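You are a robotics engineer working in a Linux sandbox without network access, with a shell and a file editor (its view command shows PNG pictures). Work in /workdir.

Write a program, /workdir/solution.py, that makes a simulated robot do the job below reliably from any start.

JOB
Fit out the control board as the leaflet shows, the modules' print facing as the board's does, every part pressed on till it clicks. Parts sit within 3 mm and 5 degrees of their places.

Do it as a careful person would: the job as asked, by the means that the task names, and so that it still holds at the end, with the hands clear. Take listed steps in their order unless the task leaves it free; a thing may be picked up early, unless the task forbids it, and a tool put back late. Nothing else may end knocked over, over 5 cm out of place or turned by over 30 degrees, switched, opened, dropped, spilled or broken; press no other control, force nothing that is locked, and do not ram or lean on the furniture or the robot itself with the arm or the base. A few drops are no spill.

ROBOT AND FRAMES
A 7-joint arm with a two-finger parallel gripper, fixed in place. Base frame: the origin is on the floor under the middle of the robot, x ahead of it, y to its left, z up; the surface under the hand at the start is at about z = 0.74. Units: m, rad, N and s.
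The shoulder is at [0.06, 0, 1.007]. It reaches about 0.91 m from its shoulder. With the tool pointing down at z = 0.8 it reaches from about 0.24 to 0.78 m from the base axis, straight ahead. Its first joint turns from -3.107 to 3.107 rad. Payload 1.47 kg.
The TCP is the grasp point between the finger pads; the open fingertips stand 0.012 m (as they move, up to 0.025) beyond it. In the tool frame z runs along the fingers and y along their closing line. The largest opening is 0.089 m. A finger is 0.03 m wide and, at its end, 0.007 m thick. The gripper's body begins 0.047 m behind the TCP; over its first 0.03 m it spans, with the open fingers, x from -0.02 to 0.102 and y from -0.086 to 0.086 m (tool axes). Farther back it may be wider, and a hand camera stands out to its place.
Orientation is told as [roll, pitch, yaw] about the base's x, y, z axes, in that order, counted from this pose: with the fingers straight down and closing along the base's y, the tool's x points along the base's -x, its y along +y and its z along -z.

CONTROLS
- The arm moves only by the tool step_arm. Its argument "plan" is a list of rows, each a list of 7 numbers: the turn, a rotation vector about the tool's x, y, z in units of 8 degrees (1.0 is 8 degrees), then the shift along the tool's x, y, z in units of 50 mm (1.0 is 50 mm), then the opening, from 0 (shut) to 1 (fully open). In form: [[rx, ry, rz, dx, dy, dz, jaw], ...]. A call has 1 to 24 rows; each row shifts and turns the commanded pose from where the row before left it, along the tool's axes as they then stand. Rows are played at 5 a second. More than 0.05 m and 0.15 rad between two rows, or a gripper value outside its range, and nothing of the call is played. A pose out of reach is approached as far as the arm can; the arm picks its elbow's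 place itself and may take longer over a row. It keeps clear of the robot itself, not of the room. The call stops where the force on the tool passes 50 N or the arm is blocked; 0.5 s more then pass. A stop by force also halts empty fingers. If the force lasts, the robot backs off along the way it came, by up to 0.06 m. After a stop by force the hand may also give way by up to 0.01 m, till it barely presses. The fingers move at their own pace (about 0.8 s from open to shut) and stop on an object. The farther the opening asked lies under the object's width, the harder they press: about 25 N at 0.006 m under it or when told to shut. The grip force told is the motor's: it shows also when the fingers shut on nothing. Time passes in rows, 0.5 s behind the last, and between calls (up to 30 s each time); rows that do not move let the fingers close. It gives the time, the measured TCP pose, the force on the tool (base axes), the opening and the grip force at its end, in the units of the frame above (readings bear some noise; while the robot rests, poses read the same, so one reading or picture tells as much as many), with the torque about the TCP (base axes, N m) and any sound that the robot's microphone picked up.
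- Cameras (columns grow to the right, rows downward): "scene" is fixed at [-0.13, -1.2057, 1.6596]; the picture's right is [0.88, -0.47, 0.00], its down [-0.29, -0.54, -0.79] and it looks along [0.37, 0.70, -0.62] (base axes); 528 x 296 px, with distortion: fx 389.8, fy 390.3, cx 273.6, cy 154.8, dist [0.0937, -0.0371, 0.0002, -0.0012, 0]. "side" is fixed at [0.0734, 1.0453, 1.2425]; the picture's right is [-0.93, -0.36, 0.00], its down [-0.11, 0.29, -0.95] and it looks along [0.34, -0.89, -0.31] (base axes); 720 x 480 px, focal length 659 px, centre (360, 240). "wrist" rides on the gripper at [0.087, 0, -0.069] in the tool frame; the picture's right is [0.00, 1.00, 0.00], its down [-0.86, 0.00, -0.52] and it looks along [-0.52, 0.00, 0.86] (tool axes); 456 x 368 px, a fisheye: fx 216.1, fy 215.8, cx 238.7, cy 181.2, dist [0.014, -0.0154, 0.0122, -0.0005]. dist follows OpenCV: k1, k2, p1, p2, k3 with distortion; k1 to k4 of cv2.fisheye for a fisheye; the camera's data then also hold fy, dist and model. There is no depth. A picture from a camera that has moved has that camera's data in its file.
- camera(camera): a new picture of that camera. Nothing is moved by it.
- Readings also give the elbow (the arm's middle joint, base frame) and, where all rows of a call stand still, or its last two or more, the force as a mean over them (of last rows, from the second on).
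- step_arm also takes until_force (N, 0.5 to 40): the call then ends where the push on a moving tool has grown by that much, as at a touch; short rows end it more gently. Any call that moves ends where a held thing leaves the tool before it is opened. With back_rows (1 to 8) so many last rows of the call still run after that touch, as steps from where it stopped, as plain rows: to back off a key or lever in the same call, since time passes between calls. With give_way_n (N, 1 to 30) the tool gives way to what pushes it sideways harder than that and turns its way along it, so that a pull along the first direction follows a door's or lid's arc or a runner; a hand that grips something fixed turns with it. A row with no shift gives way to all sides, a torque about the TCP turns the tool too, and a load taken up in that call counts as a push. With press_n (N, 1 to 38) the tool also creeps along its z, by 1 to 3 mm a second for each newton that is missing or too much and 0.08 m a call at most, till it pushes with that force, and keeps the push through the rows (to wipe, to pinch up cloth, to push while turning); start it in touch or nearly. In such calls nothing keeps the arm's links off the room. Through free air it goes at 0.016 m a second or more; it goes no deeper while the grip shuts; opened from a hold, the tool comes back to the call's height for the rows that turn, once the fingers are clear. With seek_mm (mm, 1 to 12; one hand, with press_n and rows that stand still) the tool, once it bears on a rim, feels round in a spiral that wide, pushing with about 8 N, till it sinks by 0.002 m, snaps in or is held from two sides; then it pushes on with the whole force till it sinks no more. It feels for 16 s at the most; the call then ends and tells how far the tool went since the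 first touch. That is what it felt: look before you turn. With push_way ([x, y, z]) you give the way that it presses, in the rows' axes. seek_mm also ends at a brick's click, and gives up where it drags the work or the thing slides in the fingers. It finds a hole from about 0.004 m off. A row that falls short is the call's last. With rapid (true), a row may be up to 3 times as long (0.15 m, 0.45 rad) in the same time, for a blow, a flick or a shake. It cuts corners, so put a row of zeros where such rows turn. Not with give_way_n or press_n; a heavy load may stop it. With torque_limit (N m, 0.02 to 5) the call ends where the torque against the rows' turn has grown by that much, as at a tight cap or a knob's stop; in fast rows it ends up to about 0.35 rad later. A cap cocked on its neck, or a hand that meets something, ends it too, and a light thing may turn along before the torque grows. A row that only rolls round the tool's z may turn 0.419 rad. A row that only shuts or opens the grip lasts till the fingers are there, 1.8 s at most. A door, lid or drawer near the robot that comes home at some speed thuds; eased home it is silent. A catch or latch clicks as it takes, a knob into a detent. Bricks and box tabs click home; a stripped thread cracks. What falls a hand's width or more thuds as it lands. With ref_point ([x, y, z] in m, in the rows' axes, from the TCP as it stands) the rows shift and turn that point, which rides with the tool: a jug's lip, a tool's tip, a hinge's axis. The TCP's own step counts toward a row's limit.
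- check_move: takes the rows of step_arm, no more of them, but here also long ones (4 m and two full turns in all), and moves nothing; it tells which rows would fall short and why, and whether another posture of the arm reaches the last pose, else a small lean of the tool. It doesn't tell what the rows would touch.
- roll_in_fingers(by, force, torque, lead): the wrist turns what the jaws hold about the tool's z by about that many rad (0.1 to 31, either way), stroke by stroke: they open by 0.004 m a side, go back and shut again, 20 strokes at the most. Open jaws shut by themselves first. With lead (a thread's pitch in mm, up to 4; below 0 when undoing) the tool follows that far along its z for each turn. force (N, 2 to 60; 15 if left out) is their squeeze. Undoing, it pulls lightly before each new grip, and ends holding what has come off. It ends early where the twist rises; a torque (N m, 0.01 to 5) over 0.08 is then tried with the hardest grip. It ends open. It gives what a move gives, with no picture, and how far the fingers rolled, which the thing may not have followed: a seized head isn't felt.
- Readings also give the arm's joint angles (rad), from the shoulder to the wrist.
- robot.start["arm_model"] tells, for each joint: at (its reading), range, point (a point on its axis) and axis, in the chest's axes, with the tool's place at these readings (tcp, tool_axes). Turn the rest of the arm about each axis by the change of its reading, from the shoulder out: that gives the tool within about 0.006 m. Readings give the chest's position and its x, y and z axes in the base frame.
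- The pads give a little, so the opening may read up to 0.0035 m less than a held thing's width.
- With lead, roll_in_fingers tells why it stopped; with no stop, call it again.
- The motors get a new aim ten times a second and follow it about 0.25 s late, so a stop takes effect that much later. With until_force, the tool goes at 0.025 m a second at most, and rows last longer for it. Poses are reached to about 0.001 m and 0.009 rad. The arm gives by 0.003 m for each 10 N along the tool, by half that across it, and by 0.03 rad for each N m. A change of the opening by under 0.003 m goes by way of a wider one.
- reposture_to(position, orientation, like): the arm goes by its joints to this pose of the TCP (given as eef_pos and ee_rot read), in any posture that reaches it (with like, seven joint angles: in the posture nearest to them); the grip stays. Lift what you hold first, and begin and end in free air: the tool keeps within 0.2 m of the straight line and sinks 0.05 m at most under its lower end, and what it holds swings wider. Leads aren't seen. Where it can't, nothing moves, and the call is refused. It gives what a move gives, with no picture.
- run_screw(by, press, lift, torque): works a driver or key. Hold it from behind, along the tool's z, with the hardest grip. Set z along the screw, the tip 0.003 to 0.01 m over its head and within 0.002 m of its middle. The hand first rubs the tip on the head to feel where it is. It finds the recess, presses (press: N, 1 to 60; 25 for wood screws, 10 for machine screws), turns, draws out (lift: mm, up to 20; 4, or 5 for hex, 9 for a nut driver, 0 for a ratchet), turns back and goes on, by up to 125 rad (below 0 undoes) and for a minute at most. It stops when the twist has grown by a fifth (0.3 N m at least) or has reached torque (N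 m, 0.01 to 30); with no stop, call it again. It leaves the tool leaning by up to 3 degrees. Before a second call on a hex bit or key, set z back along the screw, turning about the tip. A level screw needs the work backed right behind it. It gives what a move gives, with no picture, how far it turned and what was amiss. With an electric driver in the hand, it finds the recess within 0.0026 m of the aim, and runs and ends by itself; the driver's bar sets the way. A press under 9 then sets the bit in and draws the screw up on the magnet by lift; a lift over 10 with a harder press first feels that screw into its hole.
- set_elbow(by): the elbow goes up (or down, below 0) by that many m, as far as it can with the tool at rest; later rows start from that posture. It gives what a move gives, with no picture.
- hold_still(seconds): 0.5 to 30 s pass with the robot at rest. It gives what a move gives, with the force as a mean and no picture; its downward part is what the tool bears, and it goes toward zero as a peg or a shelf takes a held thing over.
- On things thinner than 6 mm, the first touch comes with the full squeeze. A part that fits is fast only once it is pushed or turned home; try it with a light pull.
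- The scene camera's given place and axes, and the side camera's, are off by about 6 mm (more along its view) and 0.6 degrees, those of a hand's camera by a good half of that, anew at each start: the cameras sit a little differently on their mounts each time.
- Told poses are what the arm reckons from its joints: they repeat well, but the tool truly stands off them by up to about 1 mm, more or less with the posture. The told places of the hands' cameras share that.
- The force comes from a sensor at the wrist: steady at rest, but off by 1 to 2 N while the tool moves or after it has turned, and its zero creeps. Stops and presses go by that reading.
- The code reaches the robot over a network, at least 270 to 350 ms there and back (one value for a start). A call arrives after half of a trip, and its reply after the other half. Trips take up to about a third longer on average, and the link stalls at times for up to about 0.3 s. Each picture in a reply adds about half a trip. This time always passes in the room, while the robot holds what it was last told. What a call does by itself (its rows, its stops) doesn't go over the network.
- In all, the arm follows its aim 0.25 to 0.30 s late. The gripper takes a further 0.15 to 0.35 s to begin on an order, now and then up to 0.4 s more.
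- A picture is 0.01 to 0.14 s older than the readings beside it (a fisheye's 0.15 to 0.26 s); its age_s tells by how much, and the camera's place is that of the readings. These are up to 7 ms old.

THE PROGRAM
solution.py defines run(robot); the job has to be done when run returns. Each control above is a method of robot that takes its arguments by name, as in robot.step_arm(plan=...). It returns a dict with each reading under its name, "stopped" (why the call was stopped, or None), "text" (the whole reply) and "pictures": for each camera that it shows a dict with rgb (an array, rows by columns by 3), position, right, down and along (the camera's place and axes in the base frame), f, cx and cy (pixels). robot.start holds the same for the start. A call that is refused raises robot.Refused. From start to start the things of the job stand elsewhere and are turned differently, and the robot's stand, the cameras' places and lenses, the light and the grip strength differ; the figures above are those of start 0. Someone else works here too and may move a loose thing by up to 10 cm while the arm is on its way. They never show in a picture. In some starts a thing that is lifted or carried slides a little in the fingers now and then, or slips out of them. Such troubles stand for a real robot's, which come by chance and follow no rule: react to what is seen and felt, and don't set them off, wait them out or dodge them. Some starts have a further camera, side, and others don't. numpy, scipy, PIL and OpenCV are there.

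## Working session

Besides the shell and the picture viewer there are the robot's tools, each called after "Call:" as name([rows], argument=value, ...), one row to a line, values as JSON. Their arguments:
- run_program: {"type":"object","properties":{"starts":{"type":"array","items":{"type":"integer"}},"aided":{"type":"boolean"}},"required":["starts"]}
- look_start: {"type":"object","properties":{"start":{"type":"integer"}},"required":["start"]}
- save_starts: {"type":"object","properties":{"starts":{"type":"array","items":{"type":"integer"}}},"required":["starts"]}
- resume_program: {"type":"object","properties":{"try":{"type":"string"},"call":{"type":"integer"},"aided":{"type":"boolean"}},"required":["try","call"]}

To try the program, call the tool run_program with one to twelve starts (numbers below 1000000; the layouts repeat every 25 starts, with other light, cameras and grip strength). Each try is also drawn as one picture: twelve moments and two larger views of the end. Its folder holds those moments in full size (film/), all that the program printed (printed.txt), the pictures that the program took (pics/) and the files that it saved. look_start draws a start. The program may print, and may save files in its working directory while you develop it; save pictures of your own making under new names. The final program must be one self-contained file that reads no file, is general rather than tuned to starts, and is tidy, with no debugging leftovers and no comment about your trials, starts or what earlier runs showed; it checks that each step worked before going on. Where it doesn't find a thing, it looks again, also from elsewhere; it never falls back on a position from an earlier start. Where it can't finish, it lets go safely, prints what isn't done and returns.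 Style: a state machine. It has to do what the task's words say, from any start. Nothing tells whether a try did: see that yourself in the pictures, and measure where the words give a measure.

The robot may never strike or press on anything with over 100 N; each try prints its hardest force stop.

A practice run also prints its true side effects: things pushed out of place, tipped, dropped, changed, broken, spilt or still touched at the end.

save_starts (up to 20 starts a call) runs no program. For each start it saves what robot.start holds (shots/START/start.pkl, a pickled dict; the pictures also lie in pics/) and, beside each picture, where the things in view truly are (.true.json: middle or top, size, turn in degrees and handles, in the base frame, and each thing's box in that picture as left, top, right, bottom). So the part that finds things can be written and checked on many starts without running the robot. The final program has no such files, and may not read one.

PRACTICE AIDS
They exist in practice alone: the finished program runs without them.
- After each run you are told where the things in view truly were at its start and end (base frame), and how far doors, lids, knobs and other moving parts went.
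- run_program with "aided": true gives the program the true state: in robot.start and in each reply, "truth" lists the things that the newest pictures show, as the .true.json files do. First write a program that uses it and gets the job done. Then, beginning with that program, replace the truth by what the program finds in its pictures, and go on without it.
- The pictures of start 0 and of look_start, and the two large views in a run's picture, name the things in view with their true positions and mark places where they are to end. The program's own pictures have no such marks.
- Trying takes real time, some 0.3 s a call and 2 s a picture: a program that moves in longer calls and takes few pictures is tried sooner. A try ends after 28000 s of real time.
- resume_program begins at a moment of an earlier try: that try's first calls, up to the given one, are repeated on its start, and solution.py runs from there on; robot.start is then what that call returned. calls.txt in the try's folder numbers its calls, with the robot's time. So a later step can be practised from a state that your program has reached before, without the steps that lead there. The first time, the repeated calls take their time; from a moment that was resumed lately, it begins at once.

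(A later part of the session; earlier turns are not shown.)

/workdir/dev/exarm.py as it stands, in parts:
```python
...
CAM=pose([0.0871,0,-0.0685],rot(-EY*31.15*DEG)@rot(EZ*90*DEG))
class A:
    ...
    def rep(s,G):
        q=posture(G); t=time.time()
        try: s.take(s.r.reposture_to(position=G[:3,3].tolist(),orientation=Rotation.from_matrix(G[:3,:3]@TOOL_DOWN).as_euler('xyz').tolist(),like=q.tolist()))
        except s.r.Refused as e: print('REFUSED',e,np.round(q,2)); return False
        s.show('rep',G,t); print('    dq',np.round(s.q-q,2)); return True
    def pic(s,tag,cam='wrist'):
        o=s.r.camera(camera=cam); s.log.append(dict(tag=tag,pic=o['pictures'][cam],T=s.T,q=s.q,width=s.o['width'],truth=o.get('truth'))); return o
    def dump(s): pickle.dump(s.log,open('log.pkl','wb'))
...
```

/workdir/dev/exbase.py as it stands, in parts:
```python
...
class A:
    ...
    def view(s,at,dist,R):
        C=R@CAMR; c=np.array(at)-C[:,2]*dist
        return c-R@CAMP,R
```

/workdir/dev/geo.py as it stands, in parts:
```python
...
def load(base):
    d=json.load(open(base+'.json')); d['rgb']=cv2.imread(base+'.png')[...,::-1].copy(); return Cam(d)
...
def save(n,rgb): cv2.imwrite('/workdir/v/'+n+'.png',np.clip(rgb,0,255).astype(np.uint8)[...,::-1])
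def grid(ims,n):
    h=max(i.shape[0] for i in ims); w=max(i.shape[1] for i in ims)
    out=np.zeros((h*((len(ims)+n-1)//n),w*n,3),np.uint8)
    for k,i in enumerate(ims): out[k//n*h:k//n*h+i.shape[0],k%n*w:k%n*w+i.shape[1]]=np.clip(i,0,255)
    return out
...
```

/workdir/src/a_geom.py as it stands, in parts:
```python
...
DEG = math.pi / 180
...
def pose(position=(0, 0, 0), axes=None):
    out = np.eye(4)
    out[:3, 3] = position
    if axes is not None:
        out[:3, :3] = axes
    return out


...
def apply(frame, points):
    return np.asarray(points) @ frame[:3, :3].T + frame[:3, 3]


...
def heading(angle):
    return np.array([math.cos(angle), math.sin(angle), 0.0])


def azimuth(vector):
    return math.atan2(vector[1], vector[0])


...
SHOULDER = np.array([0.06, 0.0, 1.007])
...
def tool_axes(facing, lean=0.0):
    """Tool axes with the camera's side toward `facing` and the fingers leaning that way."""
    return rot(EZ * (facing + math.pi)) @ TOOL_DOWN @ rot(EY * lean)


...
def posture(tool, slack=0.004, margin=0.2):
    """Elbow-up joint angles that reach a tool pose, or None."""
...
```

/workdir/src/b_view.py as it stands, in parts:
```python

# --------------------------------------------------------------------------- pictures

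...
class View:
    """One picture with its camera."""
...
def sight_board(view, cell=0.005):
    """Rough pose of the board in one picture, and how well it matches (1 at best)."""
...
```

```bash
cd /workdir; cat src/a_geom.py src/b_view.py dev/exarm.py > solution.py; cat >> solution.py <<'EOF'
def run(robot):
    np.set_printoptions(suppress=True,linewidth=200)
    a=A(robot); a.show=lambda *k:None
    m,B=max([sight_board(View(p)) for p in robot.start['pictures'].values()],key=lambda r:r[0])
    up=azimuth(B[:3,1])
    V=[(-.50,-.08,.30,None,15),(-.45,.17,.30,None,22),(-.2,.16,.30,None,25),(-.27,-.08,.30,None,15),(-.07,0,.23,90,20),(0,-.02,.24,0,15),(.07,0,.23,-90,20),(.1,.16,.30,None,25),(.4,.17,.30,None,22),(.48,-.08,.30,None,15),(.25,-.10,.30,None,15)]
    import io,contextlib
    try:
        for x,y,z,f,l in V:
            eye=apply(B,[x,y,z]); az=azimuth(eye-SHOULDER); R=tool_axes(az if f is None else up+f*DEG,l*DEG)
            for back in np.arange(0,.4,.01):
                G=pose(eye-R@CAM[:3,3]-heading(az)*back,R)
                if posture(G,.01) is not None: break
            else: print('none',x,y); continue
            with contextlib.redirect_stdout(io.StringIO()): ok=a.rep(G)
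            if not ok: print('refused',x,y)
            a.pic('survey')
    finally: a.dump()
EOF
```

```text
(no output)
```

Call:
run_program(starts=[0,1,2,4], aided=true)

```text
start 0: the program ran to its end; ended at 34 s after 20 calls; force stops 0; side effects: none; picture: runs/007_start0/film.png
truly, at the start (base frame, m): circuit breaker middle [0.639, -0.307, 0.775], turned -122.0 degrees; power supply middle [0.446, -0.469, 0.776], turned 97.0 degrees; logic controller middle [0.331, -0.526, 0.771], turned 148.0 degrees; input module middle [0.429, -0.543, 0.769], turned 165.0 degrees; output module middle [0.598, -0.486, 0.769], turned 2.0 degrees; terminal block middle [0.333, 0.246, 0.762], turned 33.0 degrees; terminal block middle [0.358, -0.733, 0.762], turned 8.0 degrees; terminal block middle [0.281, -0.29, 0.762], turned 54.0 degrees; fuse base middle [0.417, 0.217, 0.756], turned -23.0 degrees; relay base middle [0.281, -0.113, 0.754], turned -47.0 degrees; relay base middle [0.515, 0.287, 0.754], turned 163.0 degrees; button board middle [0.299, -0.213, 0.76], turned 7.0 degrees; terminal plug middle [0.746, 0.137, 0.752], turned 173.0 degrees; terminal plug middle [0.642, -0.205, 0.752], turned -86.0 degrees; memory module middle [0.496, 0.117, 0.755], turned 135.0 degrees; relay middle [0.708, 0.072, 0.76], turned 154.0 degrees
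truly, at the end (base frame, m): circuit breaker middle [0.639, -0.307, 0.775], turned -122.0 degrees; power supply middle [0.446, -0.469, 0.776], turned 97.0 degrees; logic controller middle [0.331, -0.526, 0.771], turned 148.0 degrees; input module middle [0.429, -0.543, 0.769], turned 165.0 degrees; output module middle [0.598, -0.486, 0.769], turned 2.0 degrees; terminal block middle [0.333, 0.246, 0.762], turned 33.0 degrees; terminal block middle [0.358, -0.733, 0.762], turned 8.0 degrees; terminal block middle [0.281, -0.29, 0.762], turned 54.0 degrees; fuse base middle [0.417, 0.217, 0.756], turned -23.0 degrees; relay base middle [0.281, -0.113, 0.754], turned -47.0 degrees; relay base middle [0.515, 0.287, 0.754], turned 163.0 degrees; button board middle [0.299, -0.213, 0.76], turned 7.0 degrees; terminal plug middle [0.746, 0.137, 0.752], turned 173.0 degrees; terminal plug middle [0.642, -0.205, 0.752], turned -86.0 degrees; memory module middle [0.496, 0.117, 0.755], turned 135.0 degrees; relay middle [0.708, 0.072, 0.76], turned 154.0 degrees
none -0.27 -0.08

start 1: the program ran to its end; ended at 36 s after 22 calls; force stops 0; side effects: none; picture: runs/007_start1/film.png
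truly, at the start (base frame, m): circuit breaker middle [0.512, 0.661, 0.775], turned 95.0 degrees; power supply middle [0.769, 0.158, 0.776], turned 40.0 degrees; logic controller middle [0.741, -0.194, 0.771], turned 132.0 degrees; input module middle [0.658, -0.164, 0.769], turned 133.0 degrees; output module middle [0.361, 0.117, 0.769], turned -99.0 degrees; terminal block middle [0.53, 0.387, 0.762], turned 27.0 degrees; terminal block middle [0.653, 0.005, 0.762], turned -32.0 degrees; terminal block middle [0.469, 0.038, 0.762], turned -71.0 degrees; fuse base middle [0.453, 0.519, 0.756], turned -144.0 degrees; relay base middle [0.293, 0.324, 0.754], turned -154.0 degrees; relay base middle [0.36, 0.273, 0.754], turned 119.0 degrees; button board middle [0.556, -0.088, 0.76], turned -43.0 degrees; terminal plug middle [0.23, 0.455, 0.752], turned -101.0 degrees; terminal plug middle [0.722, 0.196, 0.752], turned 21.0 degrees; memory module middle [0.094, 0.445, 0.755], turned 24.0 degrees; relay middle [0.207, 0.649, 0.76], turned 2.0 degrees
truly, at the end (base frame, m): circuit breaker middle [0.512, 0.661, 0.775], turned 95.0 degrees; power supply middle [0.769, 0.158, 0.776], turned 40.0 degrees; logic controller middle [0.741, -0.194, 0.771], turned 132.0 degrees; input module middle [0.658, -0.164, 0.769], turned 133.0 degrees; output module middle [0.361, 0.117, 0.769], turned -99.0 degrees; terminal block middle [0.53, 0.387, 0.762], turned 27.0 degrees; terminal block middle [0.653, 0.005, 0.762], turned -32.0 degrees; terminal block middle [0.469, 0.038, 0.762], turned -71.0 degrees; fuse base middle [0.453, 0.519, 0.756], turned -144.0 degrees; relay base middle [0.293, 0.324, 0.754], turned -154.0 degrees; relay base middle [0.36, 0.273, 0.754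], turned 119.0 degrees; button board middle [0.556, -0.088, 0.76], turned -43.0 degrees; terminal plug middle [0.23, 0.455, 0.752], turned -101.0 degrees; terminal plug middle [0.722, 0.196, 0.752], turned 21.0 degrees; memory module middle [0.094, 0.445, 0.755], turned 24.0 degrees; relay middle [0.207, 0.649, 0.76], turned 2.0 degrees

start 2: the program ran to its end; ended at 34 s after 22 calls; force stops 0; side effects: none; picture: runs/007_start2/film.png
truly, at the start (base frame, m): circuit breaker middle [0.22, 0.498, 0.775], turned -65.0 degrees; power supply middle [0.853, -0.204, 0.776], turned 5.0 degrees; logic controller middle [0.763, 0.129, 0.771], turned 27.0 degrees; input module middle [0.638, -0.173, 0.769], turned -148.0 degrees; output module middle [0.7, -0.019, 0.769], turned 102.0 degrees; terminal block middle [0.233, 0.377, 0.762], turned -45.0 degrees; terminal block middle [0.86, -0.119, 0.762], turned -121.0 degrees; terminal block middle [0.402, 0.069, 0.762], turned 28.0 degrees; fuse base middle [0.22, 0.295, 0.756], turned -124.0 degrees; relay base middle [0.396, 0.62, 0.754], turned -175.0 degrees; relay base middle [0.247, 0.638, 0.754], turned -14.0 degrees; button board middle [0.522, -0.034, 0.76], turned 143.0 degrees; terminal plug middle [0.53, 0.446, 0.752], turned -113.0 degrees; terminal plug middle [0.643, 0.322, 0.752], turned -36.0 degrees; memory module middle [0.352, 0.401, 0.755], turned -140.0 degrees; relay middle [0.183, 0.348, 0.76], turned -124.0 degrees
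truly, at the end (base frame, m): circuit breaker middle [0.22, 0.498, 0.775], turned -65.0 degrees; power supply middle [0.853, -0.204, 0.776], turned 5.0 degrees; logic controller middle [0.763, 0.129, 0.771], turned 27.0 degrees; input module middle [0.638, -0.173, 0.769], turned -148.0 degrees; output module middle [0.7, -0.019, 0.769], turned 102.0 degrees; terminal block middle [0.233, 0.377, 0.762], turned -45.0 degrees; terminal block middle [0.86, -0.119, 0.762], turned -121.0 degrees; terminal block middle [0.402, 0.069, 0.762], turned 28.0 degrees; fuse base middle [0.22, 0.295, 0.756], turned -124.0 degrees; relay base middle [0.396, 0.62, 0.754], turned -175.0 degrees; relay base middle [0.247, 0.638, 0.754], turned -14.0 degrees; button board middle [0.522, -0.034, 0.76], turned 143.0 degrees; terminal plug middle [0.53, 0.446, 0.752], turned -113.0 degrees; terminal plug middle [0.643, 0.322, 0.752], turned -36.0 degrees; memory module middle [0.352, 0.401, 0.755], turned -140.0 degrees; relay middle [0.183, 0.348, 0.76], turned -124.0 degrees

start 4: the program ran to its end; ended at 36 s after 22 calls; force stops 0; side effects: none; picture: runs/007_start4/film.png
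truly, at the start (base frame, m): circuit breaker middle [0.336, 0.783, 0.775], turned -41.0 degrees; power supply middle [0.803, -0.084, 0.776], turned -145.0 degrees; logic controller middle [0.666, -0.002, 0.771], turned 165.0 degrees; input module middle [0.777, 0.156, 0.769], turned -149.0 degrees; output module middle [0.396, 0.155, 0.769], turned 111.0 degrees; terminal block middle [0.437, 0.633, 0.762], turned -86.0 degrees; terminal block middle [0.513, 0.06, 0.762], turned 111.0 degrees; terminal block middle [0.603, 0.392, 0.762], turned 156.0 degrees; fuse base middle [0.282, 0.489, 0.756], turned -78.0 degrees; relay base middle [0.241, 0.302, 0.754], turned -59.0 degrees; relay base middle [0.303, 0.276, 0.754], turned -35.0 degrees; button board middle [0.752, 0.051, 0.76], turned -123.0 degrees; terminal plug middle [0.094, 0.421, 0.752], turned -119.0 degrees; terminal plug middle [0.222, 0.649, 0.752], turned -48.0 degrees; memory module middle [0.419, 0.413, 0.755], turned -45.0 degrees; relay middle [0.354, 0.366, 0.755], turned -105.0 degrees
truly, at the end (base frame, m): circuit breaker middle [0.336, 0.783, 0.775], turned -41.0 degrees; power supply middle [0.803, -0.084, 0.776], turned -145.0 degrees; logic controller middle [0.666, -0.002, 0.771], turned 165.0 degrees; input module middle [0.777, 0.156, 0.769], turned -149.0 degrees; output module middle [0.396, 0.155, 0.769], turned 111.0 degrees; terminal block middle [0.437, 0.633, 0.762], turned -86.0 degrees; terminal block middle [0.513, 0.06, 0.762], turned 111.0 degrees; terminal block middle [0.603, 0.392, 0.762], turned 156.0 degrees; fuse base middle [0.282, 0.489, 0.756], turned -78.0 degrees; relay base middle [0.241, 0.302, 0.754], turned -59.0 degrees; relay base middle [0.303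, 0.276, 0.754], turned -35.0 degrees; button board middle [0.752, 0.051, 0.76], turned -123.0 degrees; terminal plug middle [0.094, 0.421, 0.752], turned -119.0 degrees; terminal plug middle [0.222, 0.649, 0.752], turned -48.0 degrees; memory module middle [0.419, 0.413, 0.755], turned -45.0 degrees; relay middle [0.354, 0.366, 0.755], turned -105.0 degrees
```

```bash
cd /workdir; ls -l --time-style=full-iso runs/*/log.pkl; cd dev; python3 -c "
from geo import *
import glob
L=pickle.load(open(glob.glob('../runs/*start1/log.pkl')[-1],'rb'))
save('a',grid([e['pic']['rgb'] for e in L],4))
"
```

```text
-rw-r--r-- 1 agent agent 38493084 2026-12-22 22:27:06.320343819 +0000 runs/005_start17/log.pkl
-rw-r--r-- 1 agent agent 15700857 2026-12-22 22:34:29.188360005 +0000 runs/006_start17/log.pkl
-rw-r--r-- 1 agent agent  5064535 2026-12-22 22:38:52.052669330 +0000 runs/007_start0/log.pkl
-rw-r--r-- 1 agent agent  5571023 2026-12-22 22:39:00.396369917 +0000 runs/007_start1/log.pkl
-rw-r--r-- 1 agent agent  5571023 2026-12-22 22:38:56.776369785 +0000 runs/007_start2/log.pkl
-rw-r--r-- 1 agent agent  5571023 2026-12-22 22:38:53.220369655 +0000 runs/007_start4/log.pkl
```

View /workdir/v/a.png

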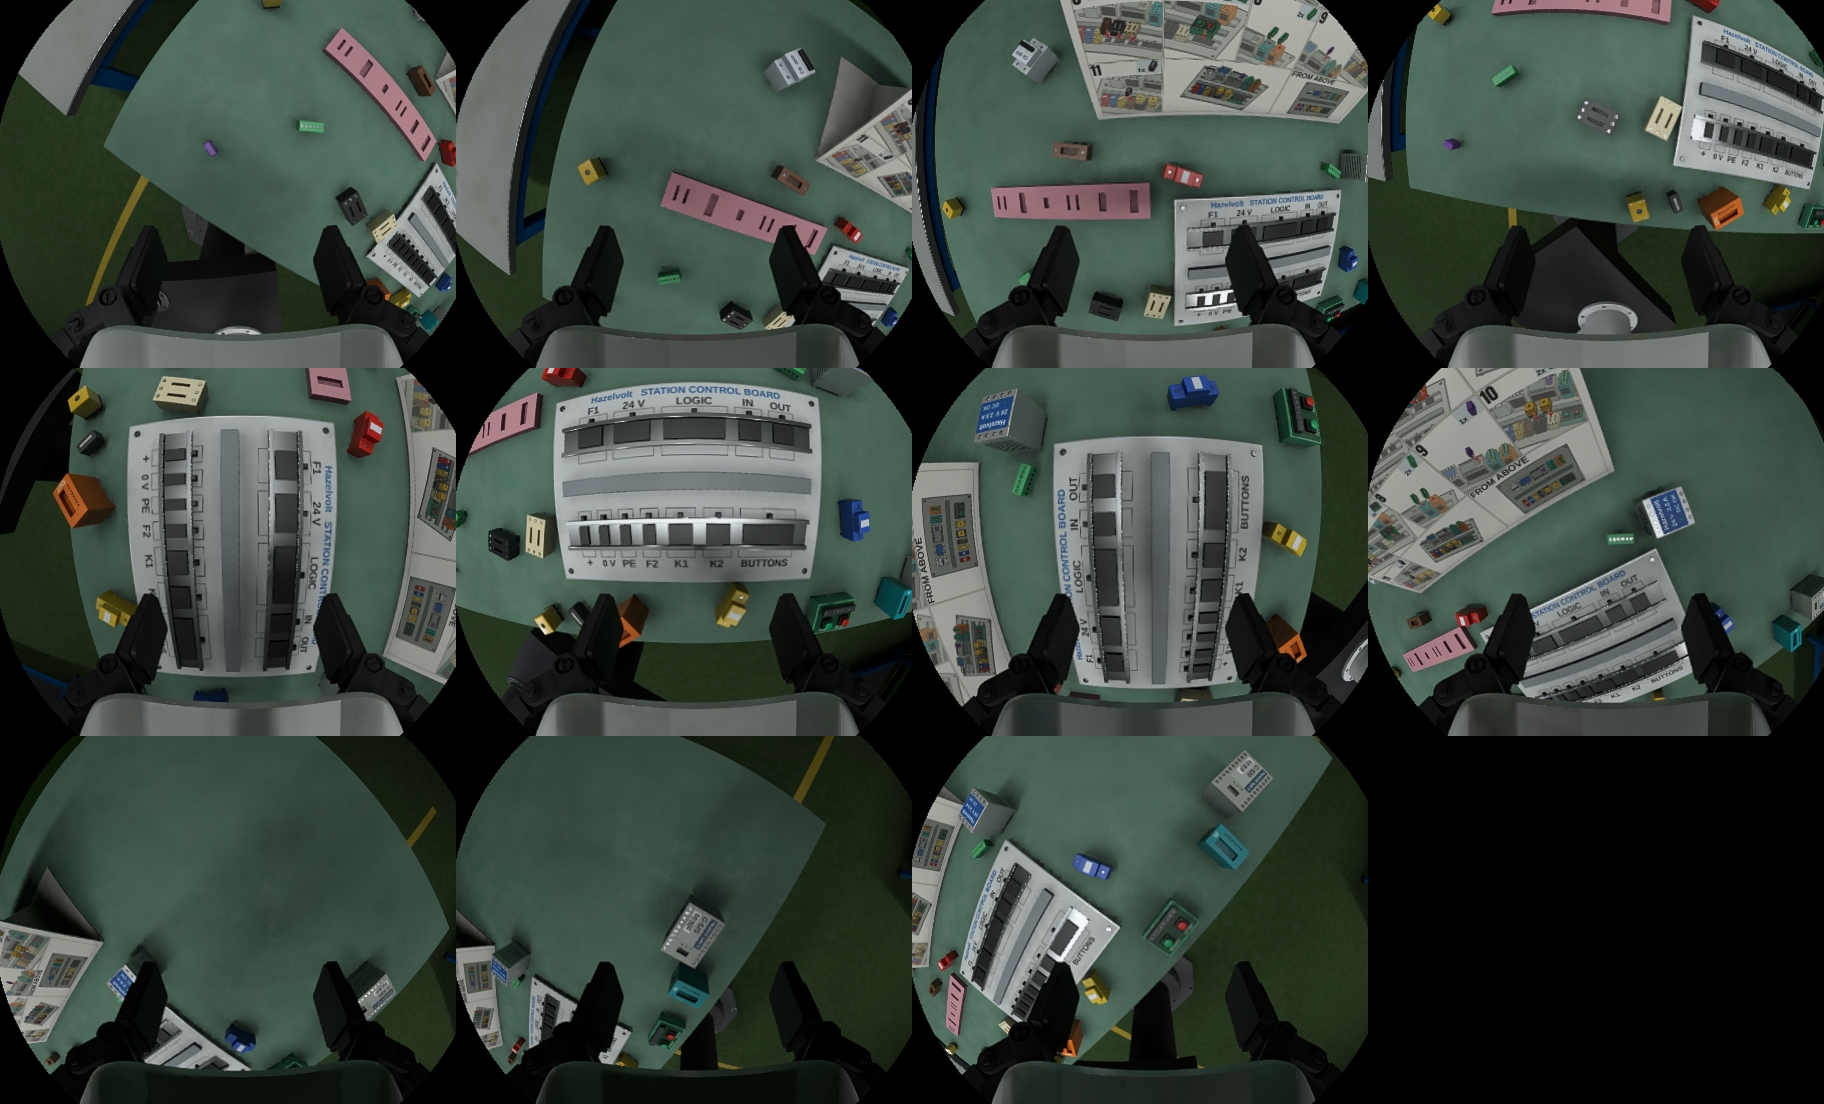

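Call:
run_program(starts=[3,5,6,8,9,11,13,15,16,18,19,23], aided=true)

```text
start 3: the program ran to its end; ended at 36 s after 22 calls; force stops 0; side effects: none; picture: runs/008_start3/film.png
truly, at the start (base frame, m): circuit breaker middle [0.371, 0.014, 0.775], turned 155.0 degrees; power supply middle [0.343, -0.413, 0.776], turned 77.0 degrees; logic controller middle [0.504, -0.557, 0.771], turned 55.0 degrees; input module middle [0.514, -0.396, 0.769], turned 82.0 degrees; output module middle [0.596, -0.221, 0.769], turned -114.0 degrees; terminal block middle [0.296, 0.088, 0.762], turned -112.0 degrees; terminal block middle [0.539, -0.667, 0.762], turned 116.0 degrees; terminal block middle [0.323, 0.208, 0.762], turned 25.0 degrees; fuse base middle [0.315, -0.154, 0.756], turned -154.0 degrees; relay base middle [0.722, 0.129, 0.754], turned -134.0 degrees; relay base middle [0.479, 0.324, 0.754], turned -21.0 degrees; button board middle [0.319, -0.553, 0.76], turned 169.0 degrees; terminal plug middle [0.467, 0.052, 0.752], turned 94.0 degrees; terminal plug middle [0.284, 0.145, 0.752], turned 119.0 degrees; memory module middle [0.464, 0.092, 0.755], turned -131.0 degrees; relay middle [0.409, 0.08, 0.76], turned -142.0 degrees
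truly, at the end (base frame, m): circuit breaker middle [0.371, 0.014, 0.775], turned 155.0 degrees; power supply middle [0.343, -0.413, 0.776], turned 77.0 degrees; logic controller middle [0.504, -0.557, 0.771], turned 55.0 degrees; input module middle [0.514, -0.396, 0.769], turned 82.0 degrees; output module middle [0.596, -0.221, 0.769], turned -114.0 degrees; terminal block middle [0.296, 0.088, 0.762], turned -112.0 degrees; terminal block middle [0.539, -0.667, 0.762], turned 116.0 degrees; terminal block middle [0.323, 0.208, 0.762], turned 25.0 degrees; fuse base middle [0.315, -0.154, 0.756], turned -154.0 degrees; relay base middle [0.722, 0.129, 0.754], turned -134.0 degrees; relay base middle [0.479, 0.324, 0.754], turned -21.0 degrees; button board middle [0.319, -0.553, 0.76], turned 169.0 degrees; terminal plug middle [0.467, 0.052, 0.752], turned 94.0 degrees; terminal plug middle [0.284, 0.145, 0.752], turned 119.0 degrees; memory module middle [0.464, 0.092, 0.755], turned -131.0 degrees; relay middle [0.309, -0.01, 0.76], turned 35.0 degrees

start 5: the program ran to its end; ended at 33 s after 20 calls; force stops 0; side effects: none; picture: runs/008_start5/film.png
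truly, at the start (base frame, m): circuit breaker middle [0.631, -0.288, 0.775], turned -70.0 degrees; power supply middle [0.496, -0.713, 0.776], turned 128.0 degrees; logic controller middle [0.3, -0.39, 0.771], turned 108.0 degrees; input module middle [0.559, -0.634, 0.769], turned 121.0 degrees; output module middle [0.524, -0.565, 0.769], turned 89.0 degrees; terminal block middle [0.408, 0.184, 0.762], turned 125.0 degrees; terminal block middle [0.414, -0.758, 0.762], turned -43.0 degrees; terminal block middle [0.469, 0.035, 0.762], turned 112.0 degrees; fuse base middle [0.292, 0.152, 0.756], turned -109.0 degrees; relay base middle [0.653, 0.029, 0.754], turned -96.0 degrees; relay base middle [0.381, -0.023, 0.754], turned 107.0 degrees; button board middle [0.315, -0.605, 0.76], turned -47.0 degrees; terminal plug middle [0.493, -0.029, 0.752], turned 93.0 degrees; terminal plug middle [0.316, -0.077, 0.752], turned -103.0 degrees; memory module middle [0.465, 0.217, 0.755], turned -180.0 degrees; relay middle [0.317, -0.025, 0.76], turned -92.0 degrees
truly, at the end (base frame, m): circuit breaker middle [0.631, -0.288, 0.775], turned -70.0 degrees; power supply middle [0.496, -0.713, 0.776], turned 128.0 degrees; logic controller middle [0.3, -0.39, 0.771], turned 108.0 degrees; input module middle [0.559, -0.634, 0.769], turned 121.0 degrees; output module middle [0.524, -0.565, 0.769], turned 89.0 degrees; terminal block middle [0.408, 0.184, 0.762], turned 125.0 degrees; terminal block middle [0.414, -0.758, 0.762], turned -43.0 degrees; terminal block middle [0.469, 0.035, 0.762], turned 112.0 degrees; fuse base middle [0.292, 0.152, 0.756], turned -109.0 degrees; relay base middle [0.653, 0.029, 0.754], turned -96.0 degrees; relay base middle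 [0.381, -0.023, 0.754], turned 107.0 degrees; button board middle [0.315, -0.605, 0.76], turned -47.0 degrees; terminal plug middle [0.493, -0.029, 0.752], turned 93.0 degrees; terminal plug middle [0.316, -0.077, 0.752], turned -103.0 degrees; memory module middle [0.465, 0.217, 0.755], turned -180.0 degrees; relay middle [0.317, -0.025, 0.76], turned -92.0 degrees
none -0.27 -0.08

start 6: the program ran to its end; ended at 36 s after 22 calls; force stops 0; side effects: none; picture: runs/008_start6/film.png
truly, at the start (base frame, m): circuit breaker middle [0.368, 0.427, 0.775], turned 122.0 degrees; power supply middle [0.764, 0.072, 0.776], turned -139.0 degrees; logic controller middle [0.785, -0.009, 0.771], turned 53.0 degrees; input module middle [0.837, 0.124, 0.769], turned 108.0 degrees; output module middle [0.694, 0.146, 0.769], turned -123.0 degrees; terminal block middle [0.221, 0.371, 0.762], turned 167.0 degrees; terminal block middle [0.689, 0.002, 0.762], turned 143.0 degrees; terminal block middle [0.293, 0.572, 0.762], turned -92.0 degrees; fuse base middle [0.498, 0.549, 0.756], turned 125.0 degrees; relay base middle [0.327, 0.482, 0.754], turned 160.0 degrees; relay base middle [0.298, 0.348, 0.754], turned -145.0 degrees; button board middle [0.564, 0.003, 0.76], turned -3.0 degrees; terminal plug middle [0.48, 0.45, 0.747], turned 139.0 degrees; terminal plug middle [0.719, 0.293, 0.752], turned -123.0 degrees; memory module middle [0.339, 0.732, 0.755], turned -65.0 degrees; relay middle [0.193, 0.499, 0.76], turned -123.0 degrees
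truly, at the end (base frame, m): circuit breaker middle [0.368, 0.427, 0.775], turned 122.0 degrees; power supply middle [0.764, 0.072, 0.776], turned -139.0 degrees; logic controller middle [0.785, -0.009, 0.771], turned 53.0 degrees; input module middle [0.837, 0.124, 0.769], turned 108.0 degrees; output module middle [0.694, 0.146, 0.769], turned -123.0 degrees; terminal block middle [0.221, 0.371, 0.762], turned 167.0 degrees; terminal block middle [0.689, 0.002, 0.762], turned 143.0 degrees; terminal block middle [0.293, 0.572, 0.762], turned -92.0 degrees; fuse base middle [0.498, 0.549, 0.756], turned 125.0 degrees; relay base middle [0.327, 0.482, 0.754], turned 160.0 degrees; relay base middle [0.298, 0.348, 0.754], turned -145.0 degrees; button board middle [0.564, 0.003, 0.76], turned -3.0 degrees; terminal plug middle [0.48, 0.45, 0.747], turned 139.0 degrees; terminal plug middle [0.719, 0.293, 0.752], turned -123.0 degrees; memory module middle [0.339, 0.732, 0.755], turned -65.0 degrees; relay middle [0.193, 0.499, 0.76], turned -123.0 degrees

start 8: the program ran to its end; ended at 37 s after 22 calls; force stops 0; side effects: none; picture: runs/008_start8/film.png
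truly, at the start (base frame, m): circuit breaker middle [0.239, 0.354, 0.775], turned 61.0 degrees; power supply middle [0.907, 0.049, 0.776], turned -28.0 degrees; logic controller middle [0.575, 0.037, 0.771], turned -83.0 degrees; input module middle [0.842, 0.108, 0.769], turned -92.0 degrees; output module middle [0.74, -0.114, 0.769], turned -142.0 degrees; terminal block middle [0.314, 0.373, 0.762], turned 88.0 degrees; terminal block middle [0.629, -0.029, 0.762], turned -22.0 degrees; terminal block middle [0.151, 0.406, 0.762], turned -35.0 degrees; fuse base middle [0.247, 0.746, 0.756], turned 131.0 degrees; relay base middle [0.244, 0.55, 0.754], turned -116.0 degrees; relay base middle [0.145, 0.552, 0.754], turned -134.0 degrees; button board middle [0.758, -0.016, 0.76], turned 167.0 degrees; terminal plug middle [0.188, 0.611, 0.752], turned -101.0 degrees; terminal plug middle [0.324, 0.479, 0.752], turned -35.0 degrees; memory module middle [0.524, 0.499, 0.755], turned 73.0 degrees; relay middle [0.359, 0.711, 0.76], turned -94.0 degrees
truly, at the end (base frame, m): circuit breaker middle [0.239, 0.354, 0.775], turned 61.0 degrees; power supply middle [0.907, 0.049, 0.776], turned -28.0 degrees; logic controller middle [0.575, 0.037, 0.771], turned -83.0 degrees; input module middle [0.842, 0.108, 0.769], turned -92.0 degrees; output module middle [0.74, -0.114, 0.769], turned -142.0 degrees; terminal block middle [0.314, 0.373, 0.762], turned 88.0 degrees; terminal block middle [0.629, -0.029, 0.762], turned -22.0 degrees; terminal block middle [0.151, 0.406, 0.762], turned -35.0 degrees; fuse base middle [0.247, 0.746, 0.756], turned 131.0 degrees; relay base middle [0.244, 0.55, 0.754], turned -116.0 degrees; relay base middle [0.145, 0.552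, 0.754], turned -134.0 degrees; button board middle [0.758, -0.016, 0.76], turned 167.0 degrees; terminal plug middle [0.188, 0.611, 0.752], turned -101.0 degrees; terminal plug middle [0.324, 0.479, 0.752], turned -35.0 degrees; memory module middle [0.524, 0.499, 0.755], turned 73.0 degrees; relay middle [0.359, 0.711, 0.76], turned -94.0 degrees

start 9: the program ran to its end; ended at 36 s after 22 calls; force stops 0; side effects: none; picture: runs/008_start9/film.png
truly, at the start (base frame, m): circuit breaker middle [0.338, 0.087, 0.775], turned 123.0 degrees; power supply middle [0.542, -0.22, 0.776], turned 119.0 degrees; logic controller middle [0.417, -0.339, 0.771], turned 17.0 degrees; input module middle [0.633, -0.309, 0.769], turned 177.0 degrees; output module middle [0.669, -0.48, 0.769], turned 174.0 degrees; terminal block middle [0.498, 0.303, 0.762], turned -44.0 degrees; terminal block middle [0.451, -0.452, 0.762], turned -59.0 degrees; terminal block middle [0.406, 0.314, 0.762], turned -72.0 degrees; fuse base middle [0.404, 0.412, 0.756], turned 89.0 degrees; relay base middle [0.74, 0.403, 0.754], turned -178.0 degrees; relay base middle [0.438, 0.204, 0.754], turned 98.0 degrees; button board middle [0.388, -0.255, 0.76], turned -91.0 degrees; terminal plug middle [0.335, 0.164, 0.752], turned 105.0 degrees; terminal plug middle [0.663, 0.066, 0.752], turned -16.0 degrees; memory module middle [0.672, 0.139, 0.755], turned -140.0 degrees; relay middle [0.67, 0.282, 0.76], turned 28.0 degrees
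truly, at the end (base frame, m): circuit breaker middle [0.338, 0.087, 0.775], turned 123.0 degrees; power supply middle [0.542, -0.22, 0.776], turned 119.0 degrees; logic controller middle [0.417, -0.339, 0.771], turned 17.0 degrees; input module middle [0.633, -0.309, 0.769], turned 177.0 degrees; output module middle [0.669, -0.48, 0.769], turned 174.0 degrees; terminal block middle [0.498, 0.303, 0.762], turned -44.0 degrees; terminal block middle [0.451, -0.452, 0.762], turned -59.0 degrees; terminal block middle [0.406, 0.314, 0.762], turned -72.0 degrees; fuse base middle [0.404, 0.412, 0.756], turned 89.0 degrees; relay base middle [0.74, 0.403, 0.754], turned -178.0 degrees; relay base middle [0.438, 0.204, 0.754], turned 98.0 degrees; button board middle [0.388, -0.255, 0.76], turned -91.0 degrees; terminal plug middle [0.335, 0.164, 0.752], turned 105.0 degrees; terminal plug middle [0.663, 0.066, 0.752], turned -16.0 degrees; memory module middle [0.672, 0.139, 0.755], turned -140.0 degrees; relay middle [0.67, 0.282, 0.76], turned 28.0 degrees

start 11: the program ran to its end; ended at 34 s after 22 calls; force stops 0; side effects: none; picture: runs/008_start11/film.png
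truly, at the start (base frame, m): circuit breaker middle [0.369, 0.358, 0.775], turned 150.0 degrees; power supply middle [0.408, 0.123, 0.776], turned -16.0 degrees; logic controller middle [0.775, -0.063, 0.771], turned -93.0 degrees; input module middle [0.549, 0.003, 0.769], turned 63.0 degrees; output module middle [0.756, 0.082, 0.769], turned -47.0 degrees; terminal block middle [0.274, 0.437, 0.762], turned -32.0 degrees; terminal block middle [0.721, 0.146, 0.762], turned -25.0 degrees; terminal block middle [0.304, 0.247, 0.762], turned -90.0 degrees; fuse base middle [0.179, 0.366, 0.756], turned -66.0 degrees; relay base middle [0.285, 0.331, 0.754], turned -151.0 degrees; relay base middle [0.122, 0.472, 0.754], turned -50.0 degrees; button board middle [0.905, -0.024, 0.76], turned -106.0 degrees; terminal plug middle [0.323, 0.48, 0.752], turned 111.0 degrees; terminal plug middle [0.617, 0.419, 0.752], turned -5.0 degrees; memory module middle [0.404, 0.589, 0.755], turned 21.0 degrees; relay middle [0.413, 0.421, 0.76], turned -98.0 degrees
truly, at the end (base frame, m): circuit breaker middle [0.369, 0.358, 0.775], turned 150.0 degrees; power supply middle [0.408, 0.123, 0.776], turned -16.0 degrees; logic controller middle [0.775, -0.063, 0.771], turned -93.0 degrees; input module middle [0.549, 0.003, 0.769], turned 63.0 degrees; output module middle [0.756, 0.082, 0.769], turned -47.0 degrees; terminal block middle [0.274, 0.437, 0.762], turned -32.0 degrees; terminal block middle [0.721, 0.146, 0.762], turned -25.0 degrees; terminal block middle [0.304, 0.247, 0.762], turned -90.0 degrees; fuse base middle [0.179, 0.366, 0.756], turned -66.0 degrees; relay base middle [0.285, 0.331, 0.754], turned -151.0 degrees; relay base middle [0.122, 0.472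, 0.754], turned -50.0 degrees; button board middle [0.905, -0.024, 0.76], turned -106.0 degrees; terminal plug middle [0.323, 0.48, 0.752], turned 111.0 degrees; terminal plug middle [0.617, 0.419, 0.752], turned -5.0 degrees; memory module middle [0.404, 0.589, 0.755], turned 21.0 degrees; relay middle [0.413, 0.421, 0.76], turned -98.0 degrees

start 13: the program ran to its end; ended at 36 s after 22 calls; force stops 0; side effects: none; picture: runs/008_start13/film.png
truly, at the start (base frame, m): circuit breaker middle [0.37, 0.262, 0.775], turned -9.0 degrees; power supply middle [0.848, -0.012, 0.776], turned 17.0 degrees; logic controller middle [0.539, -0.046, 0.771], turned -59.0 degrees; input module middle [0.664, -0.115, 0.769], turned 152.0 degrees; output module middle [0.796, 0.069, 0.769], turned -178.0 degrees; terminal block middle [0.253, 0.468, 0.762], turned -18.0 degrees; terminal block middle [0.664, -0.025, 0.762], turned -33.0 degrees; terminal block middle [0.234, 0.384, 0.762], turned -120.0 degrees; fuse base middle [0.344, 0.389, 0.756], turned -149.0 degrees; relay base middle [0.263, 0.286, 0.754], turned -84.0 degrees; relay base middle [0.544, 0.533, 0.754], turned -162.0 degrees; button board middle [0.782, -0.124, 0.76], turned -47.0 degrees; terminal plug middle [0.601, 0.299, 0.747], turned 41.0 degrees; terminal plug middle [0.436, 0.331, 0.752], turned -102.0 degrees; memory module middle [0.21, 0.312, 0.755], turned 162.0 degrees; relay middle [0.576, 0.399, 0.76], turned 100.0 degrees
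truly, at the end (base frame, m): circuit breaker middle [0.37, 0.262, 0.775], turned -9.0 degrees; power supply middle [0.848, -0.012, 0.776], turned 17.0 degrees; logic controller middle [0.539, -0.046, 0.771], turned -59.0 degrees; input module middle [0.664, -0.115, 0.769], turned 152.0 degrees; output module middle [0.796, 0.069, 0.769], turned -178.0 degrees; terminal block middle [0.253, 0.468, 0.762], turned -18.0 degrees; terminal block middle [0.664, -0.025, 0.762], turned -33.0 degrees; terminal block middle [0.234, 0.384, 0.762], turned -120.0 degrees; fuse base middle [0.344, 0.389, 0.756], turned -149.0 degrees; relay base middle [0.263, 0.286, 0.754], turned -84.0 degrees; relay base middle [0.544, 0.533, 0.754], turned -162.0 degrees; button board middle [0.782, -0.124, 0.76], turned -47.0 degrees; terminal plug middle [0.601, 0.299, 0.747], turned 41.0 degrees; terminal plug middle [0.436, 0.331, 0.752], turned -102.0 degrees; memory module middle [0.21, 0.312, 0.755], turned 162.0 degrees; relay middle [0.576, 0.399, 0.76], turned 100.0 degrees

start 15: the program ran to its end; ended at 33 s after 22 calls; force stops 0; side effects: none; picture: runs/008_start15/film.png
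truly, at the start (base frame, m): circuit breaker middle [0.479, 0.349, 0.775], turned 134.0 degrees; power supply middle [0.557, -0.601, 0.776], turned 179.0 degrees; logic controller middle [0.456, -0.486, 0.771], turned -131.0 degrees; input module middle [0.484, -0.32, 0.769], turned -73.0 degrees; output module middle [0.547, -0.423, 0.769], turned 159.0 degrees; terminal block middle [0.356, 0.099, 0.762], turned -111.0 degrees; terminal block middle [0.641, -0.49, 0.762], turned 122.0 degrees; terminal block middle [0.459, 0.27, 0.762], turned 32.0 degrees; fuse base middle [0.693, 0.228, 0.756], turned 77.0 degrees; relay base middle [0.657, 0.137, 0.754], turned -1.0 degrees; relay base middle [0.334, 0.301, 0.754], turned 45.0 degrees; button board middle [0.339, -0.253, 0.76], turned -108.0 degrees; terminal plug middle [0.483, 0.15, 0.752], turned 29.0 degrees; terminal plug middle [0.725, 0.289, 0.752], turned -51.0 degrees; memory module middle [0.538, 0.399, 0.755], turned 10.0 degrees; relay middle [0.54, 0.461, 0.76], turned -60.0 degrees
truly, at the end (base frame, m): circuit breaker middle [0.479, 0.349, 0.775], turned 134.0 degrees; power supply middle [0.557, -0.601, 0.776], turned 179.0 degrees; logic controller middle [0.456, -0.486, 0.771], turned -131.0 degrees; input module middle [0.484, -0.32, 0.769], turned -73.0 degrees; output module middle [0.547, -0.423, 0.769], turned 159.0 degrees; terminal block middle [0.356, 0.099, 0.762], turned -111.0 degrees; terminal block middle [0.641, -0.49, 0.762], turned 122.0 degrees; terminal block middle [0.459, 0.27, 0.762], turned 32.0 degrees; fuse base middle [0.693, 0.228, 0.756], turned 77.0 degrees; relay base middle [0.657, 0.137, 0.754], turned -1.0 degrees; relay base middle [0.334, 0.301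, 0.754], turned 45.0 degrees; button board middle [0.339, -0.253, 0.76], turned -108.0 degrees; terminal plug middle [0.483, 0.15, 0.752], turned 29.0 degrees; terminal plug middle [0.725, 0.289, 0.752], turned -51.0 degrees; memory module middle [0.538, 0.399, 0.755], turned 10.0 degrees; relay middle [0.54, 0.461, 0.76], turned -60.0 degrees

start 16: the program ran to its end; ended at 35 s after 22 calls; force stops 0; side effects: none; picture: runs/008_start16/film.png
truly, at the start (base frame, m): circuit breaker middle [0.476, 0.639, 0.775], turned -111.0 degrees; power supply middle [0.315, -0.041, 0.776], turned -176.0 degrees; logic controller middle [0.48, -0.091, 0.771], turned 179.0 degrees; input module middle [0.595, -0.186, 0.769], turned -140.0 degrees; output module middle [0.702, -0.177, 0.769], turned -55.0 degrees; terminal block middle [0.286, 0.387, 0.762], turned -120.0 degrees; terminal block middle [0.485, -0.23, 0.762], turned -139.0 degrees; terminal block middle [0.292, 0.485, 0.762], turned -104.0 degrees; fuse base middle [0.412, 0.329, 0.756], turned 87.0 degrees; relay base middle [0.456, 0.417, 0.754], turned -161.0 degrees; relay base middle [0.379, 0.486, 0.754], turned 70.0 degrees; button board middle [0.395, -0.168, 0.76], turned -92.0 degrees; terminal plug middle [0.51, 0.418, 0.752], turned -157.0 degrees; terminal plug middle [0.591, 0.309, 0.752], turned -2.0 degrees; memory module middle [0.6, 0.232, 0.755], turned -99.0 degrees; relay middle [0.617, 0.397, 0.76], turned -19.0 degrees
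truly, at the end (base frame, m): circuit breaker middle [0.476, 0.639, 0.775], turned -111.0 degrees; power supply middle [0.315, -0.041, 0.776], turned -176.0 degrees; logic controller middle [0.48, -0.091, 0.771], turned 179.0 degrees; input module middle [0.595, -0.186, 0.769], turned -140.0 degrees; output module middle [0.702, -0.177, 0.769], turned -55.0 degrees; terminal block middle [0.286, 0.387, 0.762], turned -120.0 degrees; terminal block middle [0.485, -0.23, 0.762], turned -139.0 degrees; terminal block middle [0.292, 0.485, 0.762], turned -104.0 degrees; fuse base middle [0.412, 0.329, 0.756], turned 87.0 degrees; relay base middle [0.456, 0.417, 0.754], turned -161.0 degrees; relay base middle [0.379, 0.486, 0.754], turned 70.0 degrees; button board middle [0.395, -0.168, 0.76], turned -92.0 degrees; terminal plug middle [0.51, 0.418, 0.752], turned -157.0 degrees; terminal plug middle [0.591, 0.309, 0.752], turned -2.0 degrees; memory module middle [0.6, 0.232, 0.755], turned -99.0 degrees; relay middle [0.617, 0.397, 0.76], turned -19.0 degrees

start 18: the program ran to its end; ended at 35 s after 22 calls; force stops 0; side effects: none; picture: runs/008_start18/film.png
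truly, at the start (base frame, m): circuit breaker middle [0.361, 0.459, 0.775], turned 17.0 degrees; power supply middle [0.83, -0.095, 0.776], turned -157.0 degrees; logic controller middle [0.71, 0.004, 0.771], turned -104.0 degrees; input module middle [0.811, 0.115, 0.769], turned 7.0 degrees; output module middle [0.485, 0.068, 0.769], turned 142.0 degrees; terminal block middle [0.337, 0.233, 0.762], turned -64.0 degrees; terminal block middle [0.613, 0.034, 0.762], turned -31.0 degrees; terminal block middle [0.216, 0.315, 0.762], turned 5.0 degrees; fuse base middle [0.265, 0.502, 0.756], turned 119.0 degrees; relay base middle [0.582, 0.418, 0.754], turned 8.0 degrees; relay base middle [0.415, 0.672, 0.754], turned 125.0 degrees; button board middle [0.856, 0.262, 0.76], turned 155.0 degrees; terminal plug middle [0.206, 0.676, 0.752], turned 144.0 degrees; terminal plug middle [0.728, 0.285, 0.752], turned -30.0 degrees; memory module middle [0.424, 0.412, 0.745], turned -56.0 degrees; relay middle [0.204, 0.524, 0.76], turned -72.0 degrees
truly, at the end (base frame, m): circuit breaker middle [0.361, 0.459, 0.775], turned 17.0 degrees; power supply middle [0.83, -0.095, 0.776], turned -157.0 degrees; logic controller middle [0.71, 0.004, 0.771], turned -104.0 degrees; input module middle [0.811, 0.115, 0.769], turned 7.0 degrees; output module middle [0.485, 0.068, 0.769], turned 142.0 degrees; terminal block middle [0.337, 0.233, 0.762], turned -64.0 degrees; terminal block middle [0.613, 0.034, 0.762], turned -31.0 degrees; terminal block middle [0.216, 0.315, 0.762], turned 5.0 degrees; fuse base middle [0.265, 0.502, 0.756], turned 119.0 degrees; relay base middle [0.582, 0.418, 0.754], turned 8.0 degrees; relay base middle [0.415, 0.672, 0.754], turned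 125.0 degrees; button board middle [0.856, 0.262, 0.76], turned 155.0 degrees; terminal plug middle [0.206, 0.676, 0.752], turned 144.0 degrees; terminal plug middle [0.728, 0.285, 0.752], turned -30.0 degrees; memory module middle [0.424, 0.412, 0.745], turned -56.0 degrees; relay middle [0.204, 0.524, 0.76], turned -72.0 degrees

start 19: the program ran to its end; ended at 31 s after 22 calls; force stops 0; side effects: none; picture: runs/008_start19/film.png
truly, at the start (base frame, m): circuit breaker middle [0.258, 0.316, 0.775], turned -83.0 degrees; power supply middle [0.84, 0.009, 0.776], turned -176.0 degrees; logic controller middle [0.809, -0.12, 0.771], turned -82.0 degrees; input module middle [0.848, -0.22, 0.769], turned -175.0 degrees; output module middle [0.542, 0.018, 0.769], turned -175.0 degrees; terminal block middle [0.41, 0.236, 0.762], turned 150.0 degrees; terminal block middle [0.765, 0.066, 0.762], turned -32.0 degrees; terminal block middle [0.457, 0.124, 0.762], turned 46.0 degrees; fuse base middle [0.349, 0.278, 0.756], turned 101.0 degrees; relay base middle [0.261, 0.599, 0.754], turned -41.0 degrees; relay base middle [0.191, 0.474, 0.754], turned -20.0 degrees; button board middle [0.694, -0.063, 0.76], turned -106.0 degrees; terminal plug middle [0.549, 0.374, 0.759], turned 85.0 degrees; terminal plug middle [0.626, 0.388, 0.752], turned -105.0 degrees; memory module middle [0.572, 0.52, 0.755], turned -66.0 degrees; relay middle [0.407, 0.4, 0.76], turned -81.0 degrees
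truly, at the end (base frame, m): circuit breaker middle [0.258, 0.316, 0.775], turned -83.0 degrees; power supply middle [0.84, 0.009, 0.776], turned -176.0 degrees; logic controller middle [0.809, -0.12, 0.771], turned -82.0 degrees; input module middle [0.848, -0.22, 0.769], turned -175.0 degrees; output module middle [0.542, 0.018, 0.769], turned -175.0 degrees; terminal block middle [0.41, 0.236, 0.762], turned 150.0 degrees; terminal block middle [0.765, 0.066, 0.762], turned -32.0 degrees; terminal block middle [0.457, 0.124, 0.762], turned 46.0 degrees; fuse base middle [0.349, 0.278, 0.756], turned 101.0 degrees; relay base middle [0.261, 0.599, 0.754], turned -41.0 degrees; relay base middle [0.191, 0.474, 0.754], turned -20.0 degrees; button board middle [0.694, -0.063, 0.76], turned -106.0 degrees; terminal plug middle [0.549, 0.374, 0.759], turned 85.0 degrees; terminal plug middle [0.626, 0.388, 0.752], turned -105.0 degrees; memory module middle [0.572, 0.52, 0.755], turned -66.0 degrees; relay middle [0.407, 0.4, 0.76], turned -81.0 degrees

start 23: the program ran to its end; ended at 35 s after 22 calls; force stops 0; side effects: none; picture: runs/008_start23/film.png
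truly, at the start (base frame, m): circuit breaker middle [0.683, -0.047, 0.775], turned 7.0 degrees; power supply middle [0.401, -0.62, 0.776], turned 71.0 degrees; logic controller middle [0.394, -0.523, 0.771], turned 28.0 degrees; input module middle [0.394, -0.744, 0.769], turned 82.0 degrees; output module middle [0.299, -0.298, 0.769], turned 125.0 degrees; terminal block middle [0.348, -0.03, 0.762], turned 17.0 degrees; terminal block middle [0.533, -0.559, 0.762], turned 50.0 degrees; terminal block middle [0.287, -0.219, 0.762], turned 131.0 degrees; fuse base middle [0.291, 0.145, 0.756], turned -85.0 degrees; relay base middle [0.766, 0.088, 0.754], turned -12.0 degrees; relay base middle [0.472, 0.217, 0.754], turned -169.0 degrees; button board middle [0.301, -0.498, 0.76], turned 102.0 degrees; terminal plug middle [0.743, 0.185, 0.752], turned -10.0 degrees; terminal plug middle [0.459, -0.024, 0.752], turned -9.0 degrees; memory module middle [0.43, 0.098, 0.755], turned -123.0 degrees; relay middle [0.503, 0.125, 0.752], turned -178.0 degrees
truly, at the end (base frame, m): circuit breaker middle [0.683, -0.047, 0.775], turned 7.0 degrees; power supply middle [0.401, -0.62, 0.776], turned 71.0 degrees; logic controller middle [0.394, -0.523, 0.771], turned 28.0 degrees; input module middle [0.394, -0.744, 0.769], turned 82.0 degrees; output module middle [0.299, -0.298, 0.769], turned 125.0 degrees; terminal block middle [0.348, -0.03, 0.762], turned 17.0 degrees; terminal block middle [0.533, -0.559, 0.762], turned 50.0 degrees; terminal block middle [0.287, -0.219, 0.762], turned 131.0 degrees; fuse base middle [0.291, 0.145, 0.756], turned -85.0 degrees; relay base middle [0.766, 0.088, 0.754], turned -12.0 degrees; relay base middle [0.472, 0.217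, 0.754], turned -169.0 degrees; button board middle [0.301, -0.498, 0.76], turned 102.0 degrees; terminal plug middle [0.743, 0.185, 0.752], turned -10.0 degrees; terminal plug middle [0.459, -0.024, 0.752], turned -9.0 degrees; memory module middle [0.43, 0.098, 0.755], turned -123.0 degrees; relay middle [0.503, 0.125, 0.752], turned -178.0 degrees
```

```bash
cd /workdir; ls -l --time-style=full-iso runs/008*/log.pkl | cut -c35-; df -h . | tail -1
```

```text
026-12-22 22:40:58.336374228 +0000 runs/008_start11/log.pkl
026-12-22 22:41:36.360375618 +0000 runs/008_start13/log.pkl
026-12-22 22:40:57.068374182 +0000 runs/008_start15/log.pkl
026-12-22 22:41:00.780374317 +0000 runs/008_start16/log.pkl
026-12-22 22:42:08.080376777 +0000 runs/008_start18/log.pkl
026-12-22 22:41:32.764375486 +0000 runs/008_start19/log.pkl
026-12-22 22:41:34.568375552 +0000 runs/008_start23/log.pkl
026-12-22 22:42:02.860376586 +0000 runs/008_start3/log.pkl
026-12-22 22:42:04.616376651 +0000 runs/008_start5/log.pkl
026-12-22 22:41:00.664374313 +0000 runs/008_start6/log.pkl
026-12-22 22:41:33.944375530 +0000 runs/008_start8/log.pkl
026-12-22 22:42:07.168376744 +0000 runs/008_start9/log.pkl
/dev/vda        252G  1.9G   80G   3% /
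```

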